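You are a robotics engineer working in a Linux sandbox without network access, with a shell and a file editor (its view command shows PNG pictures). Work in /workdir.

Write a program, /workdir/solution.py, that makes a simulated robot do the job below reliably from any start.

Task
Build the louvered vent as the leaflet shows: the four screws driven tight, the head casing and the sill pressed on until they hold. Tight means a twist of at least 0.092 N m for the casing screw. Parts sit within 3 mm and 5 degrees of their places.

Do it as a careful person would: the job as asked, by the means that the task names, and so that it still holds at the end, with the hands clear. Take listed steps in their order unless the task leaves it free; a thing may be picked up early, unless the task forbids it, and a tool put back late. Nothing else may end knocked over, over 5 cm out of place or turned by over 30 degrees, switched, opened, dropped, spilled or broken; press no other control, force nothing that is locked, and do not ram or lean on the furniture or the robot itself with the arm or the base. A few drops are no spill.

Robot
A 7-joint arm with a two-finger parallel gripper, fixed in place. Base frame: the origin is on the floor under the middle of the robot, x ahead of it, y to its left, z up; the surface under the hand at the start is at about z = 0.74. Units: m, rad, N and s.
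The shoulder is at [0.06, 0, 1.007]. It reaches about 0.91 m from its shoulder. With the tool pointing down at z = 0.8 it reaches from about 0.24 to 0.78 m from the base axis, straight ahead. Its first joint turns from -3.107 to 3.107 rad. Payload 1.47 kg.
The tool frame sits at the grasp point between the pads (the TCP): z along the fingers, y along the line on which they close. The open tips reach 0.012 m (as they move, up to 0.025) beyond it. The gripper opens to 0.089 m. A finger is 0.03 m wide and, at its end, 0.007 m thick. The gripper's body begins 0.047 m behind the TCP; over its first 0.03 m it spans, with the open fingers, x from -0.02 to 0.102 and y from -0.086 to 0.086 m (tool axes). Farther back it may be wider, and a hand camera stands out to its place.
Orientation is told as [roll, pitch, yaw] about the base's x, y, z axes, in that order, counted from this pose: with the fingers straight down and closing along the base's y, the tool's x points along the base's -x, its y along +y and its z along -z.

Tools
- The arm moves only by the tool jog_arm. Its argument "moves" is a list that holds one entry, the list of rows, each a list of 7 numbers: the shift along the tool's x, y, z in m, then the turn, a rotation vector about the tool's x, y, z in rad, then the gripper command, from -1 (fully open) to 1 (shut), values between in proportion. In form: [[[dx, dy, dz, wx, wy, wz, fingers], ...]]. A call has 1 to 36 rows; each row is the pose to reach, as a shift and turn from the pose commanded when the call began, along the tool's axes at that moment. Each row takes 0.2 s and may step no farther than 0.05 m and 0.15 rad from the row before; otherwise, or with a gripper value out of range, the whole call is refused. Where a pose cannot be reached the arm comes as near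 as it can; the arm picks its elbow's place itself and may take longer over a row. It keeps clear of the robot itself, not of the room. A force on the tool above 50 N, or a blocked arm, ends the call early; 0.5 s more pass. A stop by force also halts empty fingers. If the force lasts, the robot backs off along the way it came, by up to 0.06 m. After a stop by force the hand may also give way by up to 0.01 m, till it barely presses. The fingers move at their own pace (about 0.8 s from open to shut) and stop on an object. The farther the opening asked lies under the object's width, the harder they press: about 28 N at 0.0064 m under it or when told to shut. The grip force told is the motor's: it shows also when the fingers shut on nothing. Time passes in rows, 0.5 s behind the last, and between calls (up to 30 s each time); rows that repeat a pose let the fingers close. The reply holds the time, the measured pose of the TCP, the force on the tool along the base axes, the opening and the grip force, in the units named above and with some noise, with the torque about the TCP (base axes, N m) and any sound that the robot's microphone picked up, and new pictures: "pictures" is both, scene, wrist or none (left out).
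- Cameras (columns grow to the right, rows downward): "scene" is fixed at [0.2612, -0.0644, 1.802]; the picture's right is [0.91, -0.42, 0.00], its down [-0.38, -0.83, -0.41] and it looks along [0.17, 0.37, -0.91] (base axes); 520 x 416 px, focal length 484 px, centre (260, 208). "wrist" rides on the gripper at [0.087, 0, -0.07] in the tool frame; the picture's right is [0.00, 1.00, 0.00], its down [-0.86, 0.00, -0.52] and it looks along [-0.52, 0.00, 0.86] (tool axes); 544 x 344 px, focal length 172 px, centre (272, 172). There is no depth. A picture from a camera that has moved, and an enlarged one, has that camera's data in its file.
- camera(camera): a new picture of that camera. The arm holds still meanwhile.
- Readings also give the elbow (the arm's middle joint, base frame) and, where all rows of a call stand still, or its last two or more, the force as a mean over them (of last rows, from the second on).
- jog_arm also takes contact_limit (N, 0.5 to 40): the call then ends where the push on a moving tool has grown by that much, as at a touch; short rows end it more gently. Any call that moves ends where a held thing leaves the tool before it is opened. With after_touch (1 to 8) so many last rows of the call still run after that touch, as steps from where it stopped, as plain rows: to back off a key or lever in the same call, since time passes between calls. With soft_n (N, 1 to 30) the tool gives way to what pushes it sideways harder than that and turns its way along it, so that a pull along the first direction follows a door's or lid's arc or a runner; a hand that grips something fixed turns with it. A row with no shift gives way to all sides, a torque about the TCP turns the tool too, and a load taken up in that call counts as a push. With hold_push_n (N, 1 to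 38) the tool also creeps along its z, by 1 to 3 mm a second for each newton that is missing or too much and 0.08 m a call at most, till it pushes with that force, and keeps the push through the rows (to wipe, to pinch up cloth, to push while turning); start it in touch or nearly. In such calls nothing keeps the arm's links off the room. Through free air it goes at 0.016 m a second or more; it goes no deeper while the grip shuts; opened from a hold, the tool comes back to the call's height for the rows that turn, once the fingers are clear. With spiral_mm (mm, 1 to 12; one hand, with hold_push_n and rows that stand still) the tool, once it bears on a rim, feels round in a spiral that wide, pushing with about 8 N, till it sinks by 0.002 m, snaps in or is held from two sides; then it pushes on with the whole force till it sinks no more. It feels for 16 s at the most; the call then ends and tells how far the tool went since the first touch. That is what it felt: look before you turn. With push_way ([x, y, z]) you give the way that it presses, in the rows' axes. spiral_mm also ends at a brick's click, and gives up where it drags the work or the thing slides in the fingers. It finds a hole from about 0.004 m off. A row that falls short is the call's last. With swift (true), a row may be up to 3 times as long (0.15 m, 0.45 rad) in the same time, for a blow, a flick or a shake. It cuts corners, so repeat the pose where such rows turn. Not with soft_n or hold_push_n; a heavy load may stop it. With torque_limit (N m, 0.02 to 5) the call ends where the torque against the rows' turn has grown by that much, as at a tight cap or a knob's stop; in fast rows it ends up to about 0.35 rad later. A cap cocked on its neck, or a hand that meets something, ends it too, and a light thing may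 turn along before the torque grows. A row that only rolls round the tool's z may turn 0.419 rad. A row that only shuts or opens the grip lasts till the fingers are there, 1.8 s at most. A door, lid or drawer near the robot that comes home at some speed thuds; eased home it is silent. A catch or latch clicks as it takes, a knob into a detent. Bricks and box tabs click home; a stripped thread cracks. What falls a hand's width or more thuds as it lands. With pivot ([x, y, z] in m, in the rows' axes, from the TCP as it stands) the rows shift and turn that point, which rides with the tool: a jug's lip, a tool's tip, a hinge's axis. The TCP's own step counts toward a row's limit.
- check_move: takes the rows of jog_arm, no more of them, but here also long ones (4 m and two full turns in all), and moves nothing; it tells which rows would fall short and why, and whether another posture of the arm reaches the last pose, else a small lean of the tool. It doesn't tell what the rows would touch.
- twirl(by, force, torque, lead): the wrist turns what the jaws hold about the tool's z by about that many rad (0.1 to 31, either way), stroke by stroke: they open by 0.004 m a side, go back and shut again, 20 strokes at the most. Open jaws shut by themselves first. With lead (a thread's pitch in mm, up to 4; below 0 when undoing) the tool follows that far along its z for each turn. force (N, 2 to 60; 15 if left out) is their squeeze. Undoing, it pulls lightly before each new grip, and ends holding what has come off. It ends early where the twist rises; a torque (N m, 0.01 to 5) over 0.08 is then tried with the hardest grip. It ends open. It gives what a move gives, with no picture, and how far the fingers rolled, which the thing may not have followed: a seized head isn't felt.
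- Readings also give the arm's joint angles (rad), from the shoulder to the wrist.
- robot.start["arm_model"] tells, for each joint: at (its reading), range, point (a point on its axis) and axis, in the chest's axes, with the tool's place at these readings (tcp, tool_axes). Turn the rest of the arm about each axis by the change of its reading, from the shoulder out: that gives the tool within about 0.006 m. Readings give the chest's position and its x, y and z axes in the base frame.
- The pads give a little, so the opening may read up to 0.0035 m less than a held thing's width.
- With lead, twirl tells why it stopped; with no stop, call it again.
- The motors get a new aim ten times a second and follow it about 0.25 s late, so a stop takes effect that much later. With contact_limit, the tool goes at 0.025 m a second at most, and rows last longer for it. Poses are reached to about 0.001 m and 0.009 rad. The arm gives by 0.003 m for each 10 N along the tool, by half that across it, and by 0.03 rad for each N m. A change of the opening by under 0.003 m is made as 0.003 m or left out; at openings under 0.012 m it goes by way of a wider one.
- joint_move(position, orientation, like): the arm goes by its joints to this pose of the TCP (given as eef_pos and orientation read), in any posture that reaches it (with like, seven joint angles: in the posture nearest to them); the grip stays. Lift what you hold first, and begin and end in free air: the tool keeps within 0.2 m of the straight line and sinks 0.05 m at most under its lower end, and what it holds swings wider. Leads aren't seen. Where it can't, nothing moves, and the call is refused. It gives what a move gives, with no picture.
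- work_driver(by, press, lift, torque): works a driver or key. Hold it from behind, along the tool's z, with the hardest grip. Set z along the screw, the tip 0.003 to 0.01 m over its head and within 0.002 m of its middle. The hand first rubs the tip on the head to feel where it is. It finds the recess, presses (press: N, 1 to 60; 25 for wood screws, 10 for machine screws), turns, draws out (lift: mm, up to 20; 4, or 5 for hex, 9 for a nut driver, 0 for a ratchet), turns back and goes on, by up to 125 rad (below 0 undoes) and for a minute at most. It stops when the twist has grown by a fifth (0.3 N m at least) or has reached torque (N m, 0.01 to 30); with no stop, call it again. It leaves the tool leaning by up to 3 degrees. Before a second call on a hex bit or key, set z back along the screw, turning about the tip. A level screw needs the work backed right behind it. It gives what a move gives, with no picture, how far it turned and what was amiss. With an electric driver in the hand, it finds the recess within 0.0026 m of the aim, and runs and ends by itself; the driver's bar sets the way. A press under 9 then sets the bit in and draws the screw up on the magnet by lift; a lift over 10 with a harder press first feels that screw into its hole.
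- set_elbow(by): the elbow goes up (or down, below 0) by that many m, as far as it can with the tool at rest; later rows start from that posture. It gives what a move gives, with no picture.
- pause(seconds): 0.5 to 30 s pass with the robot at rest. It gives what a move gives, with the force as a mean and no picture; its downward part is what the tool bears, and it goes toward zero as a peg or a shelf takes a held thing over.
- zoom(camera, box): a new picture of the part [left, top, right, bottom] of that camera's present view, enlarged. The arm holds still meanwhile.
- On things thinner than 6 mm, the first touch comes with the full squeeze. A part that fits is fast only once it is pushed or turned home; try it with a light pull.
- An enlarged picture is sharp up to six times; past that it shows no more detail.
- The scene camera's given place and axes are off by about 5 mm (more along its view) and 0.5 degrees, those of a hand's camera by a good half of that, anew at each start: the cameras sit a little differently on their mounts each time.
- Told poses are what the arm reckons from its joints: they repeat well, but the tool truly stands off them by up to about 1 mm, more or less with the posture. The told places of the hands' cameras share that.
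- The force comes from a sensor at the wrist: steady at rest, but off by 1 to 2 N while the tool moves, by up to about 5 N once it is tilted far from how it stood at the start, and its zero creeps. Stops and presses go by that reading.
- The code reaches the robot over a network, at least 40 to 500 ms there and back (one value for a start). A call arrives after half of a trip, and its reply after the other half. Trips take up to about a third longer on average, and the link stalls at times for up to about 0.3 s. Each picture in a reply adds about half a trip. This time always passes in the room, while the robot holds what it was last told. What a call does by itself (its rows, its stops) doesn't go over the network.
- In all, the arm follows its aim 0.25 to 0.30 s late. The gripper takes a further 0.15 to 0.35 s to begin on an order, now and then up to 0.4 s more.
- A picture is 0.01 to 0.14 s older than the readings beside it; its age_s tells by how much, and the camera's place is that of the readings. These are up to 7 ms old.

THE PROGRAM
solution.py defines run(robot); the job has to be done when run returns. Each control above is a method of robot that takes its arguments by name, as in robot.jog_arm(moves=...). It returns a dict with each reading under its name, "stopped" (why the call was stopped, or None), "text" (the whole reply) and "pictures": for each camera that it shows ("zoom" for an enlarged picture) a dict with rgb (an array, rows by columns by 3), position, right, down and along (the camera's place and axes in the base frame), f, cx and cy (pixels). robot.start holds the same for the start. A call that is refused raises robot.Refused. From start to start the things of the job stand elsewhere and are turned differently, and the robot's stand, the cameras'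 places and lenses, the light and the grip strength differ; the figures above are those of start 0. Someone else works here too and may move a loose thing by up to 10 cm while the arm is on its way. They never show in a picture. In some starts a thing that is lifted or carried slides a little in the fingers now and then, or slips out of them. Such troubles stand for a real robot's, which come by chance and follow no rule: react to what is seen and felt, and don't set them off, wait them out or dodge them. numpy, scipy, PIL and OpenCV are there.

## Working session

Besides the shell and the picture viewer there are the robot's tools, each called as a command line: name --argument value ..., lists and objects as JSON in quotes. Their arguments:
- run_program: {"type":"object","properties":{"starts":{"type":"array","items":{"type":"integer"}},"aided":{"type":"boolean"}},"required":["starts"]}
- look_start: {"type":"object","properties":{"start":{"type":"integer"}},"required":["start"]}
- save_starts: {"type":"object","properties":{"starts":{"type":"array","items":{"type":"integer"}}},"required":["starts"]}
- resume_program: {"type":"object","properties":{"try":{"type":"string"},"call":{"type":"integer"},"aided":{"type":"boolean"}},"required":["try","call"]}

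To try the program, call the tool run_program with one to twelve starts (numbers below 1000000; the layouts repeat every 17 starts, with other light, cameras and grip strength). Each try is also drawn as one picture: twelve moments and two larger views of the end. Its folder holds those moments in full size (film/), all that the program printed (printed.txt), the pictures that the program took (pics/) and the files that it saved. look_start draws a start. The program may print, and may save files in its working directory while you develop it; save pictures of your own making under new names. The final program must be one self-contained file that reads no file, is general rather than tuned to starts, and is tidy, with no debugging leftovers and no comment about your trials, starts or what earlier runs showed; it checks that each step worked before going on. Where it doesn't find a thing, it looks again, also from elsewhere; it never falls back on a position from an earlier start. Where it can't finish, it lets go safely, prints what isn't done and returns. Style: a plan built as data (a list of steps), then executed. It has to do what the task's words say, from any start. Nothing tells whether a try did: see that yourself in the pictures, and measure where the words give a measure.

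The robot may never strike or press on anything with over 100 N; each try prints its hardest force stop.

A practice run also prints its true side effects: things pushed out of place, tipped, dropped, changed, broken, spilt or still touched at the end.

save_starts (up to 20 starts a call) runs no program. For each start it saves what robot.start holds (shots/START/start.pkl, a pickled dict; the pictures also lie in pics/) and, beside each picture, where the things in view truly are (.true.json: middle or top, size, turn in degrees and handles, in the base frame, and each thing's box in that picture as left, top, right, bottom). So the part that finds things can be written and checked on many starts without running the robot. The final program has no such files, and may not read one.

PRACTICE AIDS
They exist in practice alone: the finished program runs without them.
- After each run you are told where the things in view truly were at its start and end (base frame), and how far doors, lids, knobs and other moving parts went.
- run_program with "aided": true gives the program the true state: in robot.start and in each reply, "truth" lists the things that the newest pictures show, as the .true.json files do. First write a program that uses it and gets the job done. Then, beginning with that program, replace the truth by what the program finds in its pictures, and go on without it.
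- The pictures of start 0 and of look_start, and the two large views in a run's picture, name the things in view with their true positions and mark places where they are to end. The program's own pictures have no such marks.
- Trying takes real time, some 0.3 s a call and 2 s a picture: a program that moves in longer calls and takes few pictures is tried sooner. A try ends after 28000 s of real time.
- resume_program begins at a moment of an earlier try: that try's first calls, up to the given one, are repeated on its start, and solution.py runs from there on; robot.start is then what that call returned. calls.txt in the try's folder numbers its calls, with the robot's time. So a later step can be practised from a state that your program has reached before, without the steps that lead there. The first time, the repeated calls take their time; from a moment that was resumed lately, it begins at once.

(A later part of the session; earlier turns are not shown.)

```bash
cd /workdir; sed -n 1,520p solution.py
```

```text
"""Builds the louvered vent: nine slats, two side casings, four screws, the sill and the head casing.

Things are found with the camera on the hand and fitted by touch. PLAN, at the end, lists the steps.
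"""

from collections import defaultdict, namedtuple
from contextlib import contextmanager, suppress
from functools import cache
from itertools import pairwise, product

import cv2
import numpy as np
from scipy import ndimage
from scipy.optimize import least_squares
from scipy.spatial.transform import Rotation

X, Y, Z = np.eye(3)
MM = 0.001
DEG = np.pi / 180
TOOL_DOWN = np.diag([-1.0, 1.0, -1.0])


class Trouble(Exception):
    """A step could not be done."""


# ---------------------------------------------------------------- geometry

def unit(v):
    v = np.asarray(v, float)
    return v / max(np.linalg.norm(v), 1e-12)


def turn(vector):
    return cv2.Rodrigues(np.asarray(vector, float))[0]


def turn_of(R):
    return Rotation.from_matrix(R).as_rotvec()


def turn_between(a, b):
    """The rotation vector of the least turn that takes one unit vector to another."""
    axis = np.cross(a, b)
    sine = np.linalg.norm(axis)
    return axis * np.arctan2(sine, a @ b) / max(sine, 1e-12)


def heading(yaw):
    return np.array([np.cos(yaw), np.sin(yaw), 0.0])


def axes_from(z, x):
    """Axes whose z is given and whose x lies as near to x as it can."""
    z = unit(z)
    x = unit(x - z * (x @ z))
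    return np.column_stack([x, np.cross(z, x), z])


class Pose:
    """A place and three axes (the columns of R)."""

    def __init__(self, p=(0, 0, 0), R=np.eye(3)):
        self.p, self.R = np.array(p, float), np.array(R, float)

    @staticmethod
    def flat(x, y, z, yaw):
        return Pose((x, y, z), turn(Z * yaw))

    def __matmul__(self, other):
        if isinstance(other, Pose):
            return Pose(self.p + self.R @ other.p, self.R @ other.R)
        return self.p + np.asarray(other, float) @ self.R.T

    def __add__(self, shift):
        return Pose(self.p + shift, self.R)

    def __sub__(self, shift):
        return Pose(self.p - shift, self.R)

    def inv(self):
        return Pose(-self.R.T @ self.p, self.R.T)

    def local(self, points):
        return (np.asarray(points, float) - self.p) @ self.R

    def toward(self, other, share):
        spin = turn_of(self.R.T @ other.R)
        return Pose(self.p + share * (other.p - self.p), self.R @ turn(share * spin))

    def gap_to(self, other):
        """The distance and the angle between two poses."""
        return np.linalg.norm(other.p - self.p), np.linalg.norm(turn_of(self.R.T @ other.R))

    x = property(lambda self: self.R[:, 0])
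    y = property(lambda self: self.R[:, 1])
    z = property(lambda self: self.R[:, 2])
    yaw = property(lambda self: np.arctan2(self.R[1, 0], self.R[0, 0]))


# ---------------------------------------------------------------- the arm

class Kinematics:
    """The arm's joints, as robot.start tells them."""

    def __init__(self, start):
        model = start["arm_model"]
        chest = Pose(start["chest position"], np.array(start["chest axes"]).T)
        self.at = np.array(model["at"])
        self.low, self.high = np.array(model["range"]).T
        self.points = chest @ np.array(model["point"])
        self.axes = np.array([chest.R @ unit(a) for a in model["axis"]])
        tool_axes = Rotation.from_matrix(np.array(model["tool_axes"]).T).as_matrix()
        self.tool = chest @ Pose(model["tcp"], tool_axes)
        self.shoulder = self.points[1]

    def outward(self, point):
        """The yaw of the way from the shoulder to a point."""
        return np.arctan2(point[1] - self.shoulder[1], point[0] - self.shoulder[0])

    def forward(self, q):
        """The tool's pose, and a point and the axis of each joint."""
        R, t = np.eye(3), np.zeros(3)
        points, axes = np.empty((7, 3)), np.empty((7, 3))
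        for i in range(7):
            points[i], axes[i] = R @ self.points[i] + t, R @ self.axes[i]
            step = turn(self.axes[i] * (q[i] - self.at[i]))
            t = t + R @ (self.points[i] - step @ self.points[i])
            R = R @ step
        return Pose(t, R) @ self.tool, points, axes

    def solve(self, pose, q, rounds=40):
        """Joint angles near q for a pose, the elbow up; None if there are none."""
        q = np.array(q, float)
        free = [0, 1, 3, 4, 5, 6]
        q[2] = 0.0
        for _ in range(rounds):
            tool, points, axes = self.forward(q)
            miss = np.r_[pose.p - tool.p, 0.3 * cv2.Rodrigues(pose.R @ tool.R.T)[0].ravel()]
            if np.linalg.norm(miss) < 1e-4:
                q[6] = (q[6] + np.pi) % (2 * np.pi) - np.pi
                return q
            J = np.r_[np.cross(axes, tool.p - points).T, 0.3 * axes.T][:, free]
            step = np.linalg.solve(J.T @ J + 2e-5 * np.eye(6), J.T @ miss)
            q[free] += step * min(1.0, 0.5 / np.abs(step).max())
            q[3] = max(q[3], 0.42)
        return None

    def posture(self, pose):
        """The joint angles of the arm's usual posture at a pose, or None."""
        wrist = pose.p - 0.25 * pose.z
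        if np.linalg.norm(wrist - self.shoulder) > 0.73:
            return None
        q = np.array([self.outward(wrist), 0.5, 0.0, 1.5, 0.0, 1.1, 0.0])
        tool = self.forward(q)[0]
        q[6] = np.arctan2(pose.x @ tool.y, pose.x @ tool.x)
        return self.solve(pose, q)

    def ease(self, q):
        """How far a posture is from the arm's limits, in rad; below 0 it is out of reach."""
        if q is None:
            return -1.0
        return min((q - self.low).min(), (self.high - q).min(), q[3] - 0.55, (self.high[3] - q[3]) / 2,
                   q[5] - 0.15, 1.9 - abs(q[4]))


class Arm:
    """Moves the tool by poses in the base frame.

    zeros: how far the joints stand off their readings; offset: how far the tool does for that reason.
    """

    OPEN = 0.089

    def __init__(self, robot):
        self.robot = robot
        self.model = Kinematics(robot.start)
        self.fingers, self.sounds = -1.0, []
        self.zeros, self.offset = np.zeros(7), np.zeros(3)
        self._read(robot.start)
        self.aim, self.readings = self.tool, 1

    def _read(self, reply):
        self.reply = reply
        R = Rotation.from_euler("xyz", reply["orientation"]).as_matrix() @ TOOL_DOWN
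        self.tool = Pose(reply["eef_pos"], R) + self.offset
        self.q = np.array(reply["joint angles"])
        self.force = np.array(reply["force"])
        self.moment = np.array(reply["moment"])
        self.gap = reply["finger_gap"]
        self.sounds += [line for line in reply.get("text", "").splitlines() if line.startswith("heard")]

    def _jog(self, poses, **options):
        """One call. Rows count from the commanded pose, which is tracked in self.aim."""
        rows = []
        for pose in poses:
            step = self.aim.inv() @ pose
            rows.append([*map(float, step.p), *map(float, turn_of(step.R)), self.fingers])
        before = self.aim
        self._read(self.robot.jog_arm(moves=[rows], **options))
        distance, angle = self.tool.gap_to(poses[-1])
        yielding = "hold_push_n" in options or "soft_n" in options
        if self.reply["stopped"] and not yielding and "contact_limit" in options:
            way = poses[-1].p - before.p
            share = (self.tool.p - before.p) @ way / max(way @ way, 1e-12)
            self.aim = before.toward(poses[-1], np.clip(share, 0, 1))
            self.readings = min(self.readings, 4)
        elif self.reply["stopped"] or yielding or distance > 0.008 or angle > 0.06:
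            self.aim, self.readings = self.tool, 1
        else:
            self.aim = poses[-1]
        return self.reply["stopped"]

    def follow(self, poses, step=0.045, spin=0.14, hold=0, **options):
        """Go through the poses on straight lines. Tells why the arm was stopped, or None."""
        rows, last = [], self.aim
        for pose in poses:
            distance, angle = last.gap_to(pose)
            count = max(1, int(np.ceil(max(distance / step, angle / spin) - 1e-6)))
            rows += [last.toward(pose, (k + 1) / count) for k in range(count)]
            last = pose
        rows += [last] * hold
        while rows:
            count, spun = 1, 0.0
            while count < min(36, len(rows)) and spun < 2.5:
                spun += rows[count - 1].gap_to(rows[count])[1]
                count += 1
            stopped = self._jog(rows[:count], **options)
            if stopped or self.aim.gap_to(rows[count - 1])[0] > 1e-4:
                return stopped or "fell short"
            rows = rows[count:]
        return None

    def move(self, pose, **options):
        return self.follow([pose], **options)

    def glide(self, poses, **options):
        """A move through free air, whose end also refines the tracked command and the offset."""
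        stopped = self.follow(poses, **options)
        if stopped:
            raise Trouble(f"the arm was stopped on its way: {stopped}")
        self.readings = min(self.readings + 1, 8)
        self.aim = self.aim.toward(self.tool, 1 / self.readings)
        change = self.model.forward(self.q + self.zeros)[0].p - self.model.forward(self.q)[0].p - self.offset
        self.aim, self.tool, self.offset = self.aim + change, self.tool + change, self.offset + change

    def unwinding(self):
        """The postures by which the arm regains its usual one; none if it has not drifted from it."""
        usual = self.model.posture(self.aim)
        if usual is None or np.abs(self.q - usual).max() < 0.6:
            return []
        return np.linspace(self.q, usual, 12)

    def unwind(self):
        orientation = Rotation.from_matrix(self.aim.R @ TOOL_DOWN).as_euler("xyz")
        with suppress(self.robot.Refused):
            self._read(self.robot.joint_move(position=self.aim.p.tolist(), orientation=orientation.tolist(),
                                             like=self.model.posture(self.aim).tolist()))
            self.aim, self.readings = self.tool, 1

    def set_gap(self, gap):
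        self.fingers = float(np.clip(1 - 2 * gap / self.OPEN, -1, 1))
        self._jog([self.aim])
        return self.gap

    def heard(self, sound):
        """Whether a sound was heard since self.sounds was last cleared."""
        return any(sound in line for line in self.sounds)

    def bear_down(self, force, rows, **options):
        self.move(self.aim, hold=rows, hold_push_n=force, push_way=(self.aim.R.T @ -Z).tolist(), **options)

    def ease_off(self, height, **options):
        """Rise from a push, in which the command lay deeper than the tool."""
        self.move(self.aim + height * Z, **options)
        self.aim, self.readings = self.tool, 1

    def raised(self, pose, height):
        """A pose lifted to a height, and drawn in toward the shoulder as far as the reach demands."""
        inward = unit((self.model.shoulder - pose.p) * (1, 1, 0))
        for draw in np.arange(0, 0.2, 0.02):
            raised = pose + max(0, height - pose.p[2]) * Z + draw * inward
            if raised.gap_to(pose)[0] < 1e-6 or self.model.ease(self.model.posture(raised)) > 0.05:
                return raised
        return pose + max(0, height - pose.p[2]) * Z

    def routes(self, start, goal, height, level):
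        """The ways from above one pose to above another: by the joints, or straight with the load kept level."""
        first, last = self.raised(start, height), self.raised(goal, height)
        q0, q1 = self.model.posture(first), self.model.posture(last)
        if q0 is None or q1 is None:
            return
        if start is self.aim:
            q0[6] += 2 * np.pi * np.round((self.q[6] - q0[6]) / (2 * np.pi))
        distance = first.gap_to(last)[0]
        if not level:
            count = max(1, int(np.abs(q1 - q0).max() / 0.1), int(distance / 0.04))
            yield [first, *(self.model.forward(q0 + (q1 - q0) * k / count)[0] for k in range(1, count)), last]
            return
        change = last.R @ first.R.T
        tilt = turn_between(change[2], Z)
        nearest = Pose(R=change @ turn(-tilt)).yaw
        for twist in (nearest, nearest - np.copysign(2 * np.pi, nearest)):
            count = max(1, int(np.hypot(twist, np.linalg.norm(tilt)) / 0.11), int(distance / 0.025))
            way = [Pose(first.p + share * (last.p - first.p), turn(share * twist * Z) @ turn(share * tilt) @ first.R)
                   for share in np.linspace(0, 1, count + 1)]
            postures = [q0] + [self.model.posture(pose) for pose in way[1:]]
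            if all(self.model.ease(q) > 0 for q in postures[1:-1]) and np.abs(np.diff(postures, axis=0)).max() < 0.5:
                yield way


def finger_reach(gap):
    """How far the fingertips reach beyond the TCP."""
    return (25 - 13 * (gap / Arm.OPEN) ** 2.5) * MM


def hand_blocks(gap):
    """The corners of the two fingers and of the palm, in the tool's axes."""
    finger = np.array([(x * MM, gap / 2 + y * MM, finger_reach(gap) - back * MM)
                       for x in (-16, 16) for y, back in ((0, 0), (8, 0), (0, 60), (22, 60))])
    palm = np.array([(x, y, z) for x in (-28, 30) for y in (-75, 75) for z in (-45, -90)]) * MM
    return finger, finger * (1, -1, 1), palm


def hand_spheres(gap):
    """The hand as spheres in the tool's axes: rows of x, y, z and radius."""
    inner, tip, knuckle = gap / MM / 2, finger_reach(gap) / MM, 48 + 26 * gap / Arm.OPEN
    half = [(x, inner + 3.5, tip - back, 3.5) for x in (-12.5, -6, 0, 6, 12.5) for back in (3.5, 12, 22)]
    half += [(x, inner + 9, tip - back, 4) for x in (-4, 4) for back in (10, 17, 25, 34)]
    half += [(x, y, z, radius) for x in (-7, 7) for y, z, radius in (
        (inner + 8, tip - 48, 9), ((inner + 8 + knuckle) / 2, -36, 11), (knuckle, -45, 12), (knuckle, -62, 12))]
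    half += [(x, y, z, 14) for x in (-14, 16) for y in (12, 38) for z in (-59, -80)]
    half += [(-42, 8, -94, 14), (-42, 8, -121, 14), (0, 13, -110, 40), (0, 13, -145, 40), (0, 0, -190, 50),
             (0, 0, -247, 65), (55, 0, -100, 18), (91, 0, -84, 23), (91, 0, -102, 23)]
    return np.r_[half, np.array(half) * (1, -1, 1, 1)] * MM


def grasp(point, yaw, lean, width, edge=0.0, roll=0.0):
    """The tool's pose that has the fingertips at a point: their middle, or a place along their edge.

    The camera points toward the yaw; a lean above 0 raises it, about the line on which the jaws close.
    """
    R = turn(heading(yaw) * roll) @ axes_from(-Z, heading(yaw)) @ turn(Y * lean)
    return Pose(np.asarray(point) + 3 * MM * Z - R @ (edge, 0, finger_reach(width) - 3 * MM), R)


# ---------------------------------------------------------------- the parts

# Each material's tone as it differs from the table's: log(red / green), log(blue / green) and
# log(green); then how far the hue and the brightness may stray.
MATERIALS = {
    "table": ((0.0, 0.0, -0.2), 0.055, 1.0),
    "pine": ((0.24, -0.13, 0.45), 0.07, 0.35),
    "cream": ((0.17, -0.02, 0.45), 0.06, 0.4),
    "dark": ((0.39, -0.13, -0.55), 0.11, 0.9),
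    "slat": ((0.52, -0.2, -0.1), 0.11, 0.7),
    "steel": ((0.14, 0.1, -0.5), 0.07, 0.75),
    "orange": ((0.85, -0.55, -0.2), 0.33, 1.0),
    "blue": ((-0.35, 0.65, -0.5), 0.3, 1.0),
}


def rectangle(x0, x1, y0, y1):
    return np.array([(x0, y0), (x1, y0), (x1, y1), (x0, y1)]) * MM


def circle(radius, x=0, y=0):
    angles = np.linspace(0, 2 * np.pi, 16, endpoint=False)
    return (np.c_[np.cos(angles), np.sin(angles)] * radius + (x, y)) * MM


def upright(outline, *heights):
    """The corners of an outline in x and y, set at some heights (mm)."""
    return np.array([(x, y, z * MM) for x, y in outline for z in heights])


def lengthwise(section, *places):
    """The corners of a section in y and z, set at some places along x (mm)."""
    return np.array([(x * MM, y, z) for y, z in section for x in places])


def rounded_box(half, radius, bottom, top):
    """The corners of a square bar with rounded edges (mm)."""
    angles = np.linspace(0, np.pi / 2, 4)
    rings = []
    for angle in angles:
        quarter = (np.c_[np.cos(angles), np.sin(angles)] * np.cos(angle) * radius + half - radius) * MM
        inset = radius * (1 - np.sin(angle))
        rings += [upright(quarter * signs, bottom + inset, top - inset)
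                  for signs in ((1, 1), (-1, 1), (-1, -1), (1, -1))]
    return np.vstack(rings)


class Part:
    """A part in its own axes: x along it, z up, the origin under its middle.

    pieces: (material, corners) of convex pieces, whose outlines are fitted to pictures.
    holes: (material, rim) of holes in it.
    faces: (material, height, outlines, margin) of top faces, by which it is searched for.
    """

    def __init__(self, name, size, pieces, faces=(), holes=()):
        self.name, self.pieces, self.faces, self.holes = name, pieces, faces, holes
        self.length, self.width, self.height = np.array(size) * MM
        self.corners = np.vstack([corners for _, corners in pieces])
        low, high = self.corners.min(0), self.corners.max(0)
        low[2] = min(low[2], 0)
        self.middle, self.half = (low + high) / 2, (high - low) / 2
        self.flips = [Pose(self.middle, turn(np.pi * axis)) @ Pose(-self.middle) for axis in (0 * Z, Z, X, Y)]
        self.box = np.c_[low, high].ravel() / MM
        self.bulk = self.grid(0.025)

    def restings(self, pose, table):
        """The poses in which the part may rest along the line on which it lies: on the table, or propped up."""
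        middle = pose @ self.middle
        for quarter, about in product(range(4), (0, np.pi)):
            if middle[2] < table + 0.022:
                level = Pose.flat(*middle[:2], table + self.half[2 - quarter % 2], pose.yaw)
            else:
                level = Pose(middle - 0.01 * Z, axes_from(Z - pose.x * pose.x[2], pose.x))
            yield level @ Pose(R=turn(Z * about) @ turn(X * quarter * np.pi / 2)) @ Pose(-self.middle)

    def grid(self, spacing):
        """Points that fill the part's box."""
        ticks = [np.linspace(-half, half, 2 + int(2 * half / spacing)) for half in self.half]
        return self.middle + np.stack(np.meshgrid(*ticks), -1).reshape(-1, 3)


FRAME_HEIGHT = 50 * MM
SCREW_HOLES = np.array([(u, v, 50) for v in (74, -74) for u in (-105, 105)]) * MM
HOLE_SHADE = 0.7 * MM
PEGS = [(u, side * v) for u, v in ((-156, 30), (-50, 74), (50, 74), (156, 45)) for side in (1, -1)]
FRAME_BOXES = [*((u - 3, u + 3, v - 3, v + 3, 50, 58) for u, v in PEGS),
               *((-165, 165, v - 9, v + 9, 0, 50) for v in (-73, 73)),
               *((u - 9, u + 9, -82, 82, 0, 50) for u in (-156, 156)),
               *((-157, 157, v - 9, v + 9, 0, 16) for v in (-90, 90)),
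               *((u - 8, u + 8, -74, 74, 0, 16) for u in (-173, 173))]
GROOVE_MOUTHS = (23.65 + 28 * (np.arange(9) - 4)) * MM
GROOVE_LENGTH = 62.8 * MM
RACK_SLOTS = 28 * (np.arange(9) - 4) * MM
RACK_BOXES = [(-80, 80, -135, 135, 0, 4), (-80, -67.5, -135, 135, 0, 25), (67.5, 80, -135, 135, 0, 25),
              *((-80, 80, max(y - 10, -135), min(y + 10, 135), 0, 25) for y in range(-126, 127, 28))]
RACK_HALF = np.array([80, 135]) * MM
RACK_HEIGHT = 25 * MM
SLAT_FOOT = 5 * MM
PEG_HEIGHT = 8 * MM
PEG_HOLES = np.array([(-50, 0, 13), (50, 0, 13)]) * MM
END_PEGS = 156 * MM
KEYSTONE = np.array([(-11, -20.5), (11, -20.5), (16.5, 20.5), (-16.5, 20.5)]) * MM
SCREW_HEAD = Pose((0, 0, 4.5 * MM), turn(Y * 5.5 * DEG))
SCREW_TIP = SCREW_HEAD @ Pose((26.2 * MM, 0, 0))
SCREW_SHANK = SCREW_HEAD @ lengthwise(rectangle(-0.6, 0.6, 0, 0), *range(4, 23))
SCREW_UPENDED = Pose((0, 0, 2.9 * MM), turn(Y * -np.pi / 2)) @ SCREW_HEAD.inv()
SCREW_STANDS = 15 * MM
DRIVER_FOOT = 7 * MM
STAND_HEIGHT = 70 * MM
CROSS = [rectangle(-6, 6, -1.2, 1.2), rectangle(-1.2, 1.2, -6, 6)]
HAND_DRIVER_FACES = [("not blue", 197, CROSS, 4)]
BIT_SIDE = np.array([(0, 0.5), (7.1, 3), (15, 3)]) * MM

FRAME = Part("frame", (330, 164, 50), [("pine", upright(rectangle(-165, 165, -82, 82), 50))], [
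    ("pine", 50, [rectangle(-165, 165, -82, -64), rectangle(-165, 165, 64, 82),
                  rectangle(-165, -147, -82, 82), rectangle(147, 165, -82, 82)], 14)])
SLAT = Part("slat", (131, 7, 58), [
    ("slat", np.r_[lengthwise(rectangle(-3.5, 3.5, 7, 51), -65.5, 65.5),
                   lengthwise(rectangle(-3.5, 3.5, 3, 55), -63.5, 63.5),
                   lengthwise(rectangle(-1.2, 1.2, 0, 58), -62.2, 62.2)])])
SLOTTED = np.r_[SLAT.corners[SLAT.corners[:, 2] > 0.02] + SLAT_FOOT * Z, upright(rectangle(-65.5, 65.5, -3.5, 3.5), 25)]
RACK = Part("rack", (131, 231, 63), [("slat", SLOTTED + y * Y) for y in RACK_SLOTS],
            [("slat", 45, [rectangle(-68, 68, y - 6, y + 6) for y in RACK_SLOTS / MM], 16)])
CASING = Part("side casing", (287, 32, 13),
              [("cream", upright(rectangle(-143.5, 143.5, -16, 16), 0, 13))],
              [("cream", 11, [rectangle(-143.5, 143.5, -16, 16)], 8)],
              [("cream", upright(circle(2.7, x), 13)) for x in (-105, 105)])
SILL = Part("sill", (196, 23, 27),
            [("dark", np.r_[upright(rectangle(-98, 98, -11.5, 11.5), 0, 22.5),
                            upright(rectangle(-98, 98, -7, 7), 27)])],
            [("dark", 18, [rectangle(-98, 98, -12, 12)], 12)])
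HEAD = Part("head casing", (196, 41, 30),
            [("cream", np.r_[upright(rectangle(-80, 80, -19.75, 19.75), 0),
                             upright(rectangle(-98, 98, -19.75, 19.75), 16)]),
             ("cream", upright(rectangle(-98, 98, 14.75, 19.75), 16, 26)),
             ("dark", upright(KEYSTONE, 16, 30))],
            [("cream", 16, [rectangle(-98, -17, -20, 20), rectangle(17, 98, -20, 20)], 8),
             ("dark", 27, [KEYSTONE], 6)])
SCREW = Part("screw", (28.5, 9, 9),
             [("not table", SCREW_HEAD @ np.r_[lengthwise(circle(2.5), -2.9), lengthwise(circle(3.8), -1.3, 2.3)]),
              ("not table", SCREW_HEAD @ np.r_[lengthwise(circle(1.8), 2, 24.5), lengthwise(circle(1), 26.2)])],
             [(material, 3.5, [rectangle(-2.3, 2.3, -4.2, 4.2), rectangle(0, 26, -2, 2)], 4)
              for material in ("thin steel", "not table")])
STANDING_HEAD = Part("screw head", (9, 9, 15), [("not cream", upright(circle(4.4), 10.5, 13.5))])
DRIVER = Part("driver", (42, 42, 220), [("orange", rounded_box(21, 6.5, 112.7, 220))],
              [("not orange", 227, CROSS, 6), ("orange", 227, [rectangle(-18, 18, -18, 18)], 14)])
DRIVER_BOX = (-22, 22, -22, 22, 60, 221)


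# ---------------------------------------------------------------- pictures

def camera_of(picture):
    return Pose(picture["position"], np.column_stack([picture["right"], picture["down"], picture["along"]]))


def tones(rgb):
    red, green, blue = np.log(cv2.GaussianBlur(rgb.astype(np.float32), (0, 0), 0.7) + 4).transpose(2, 0, 1)
    return np.dstack([red - green, blue - green, green])


def table_tone(rgb):
    """The commonest tone among the least red pixels."""
    pixels = tones(rgb).reshape(-1, 3)
    pixels = pixels[pixels[:, 2] >= np.median(pixels[:, 2]) - 1]
    alike = pixels[:, 0] <= np.percentile(pixels[:, 0], 15)
    for _ in range(8):
        tone = np.median(pixels[alike], 0)
        alike = np.linalg.norm(pixels[:, :2] - tone[:2], axis=1) < 0.06
    if alike.mean() < 0.12:
        raise Trouble("the table is not in view")
    return tone
```

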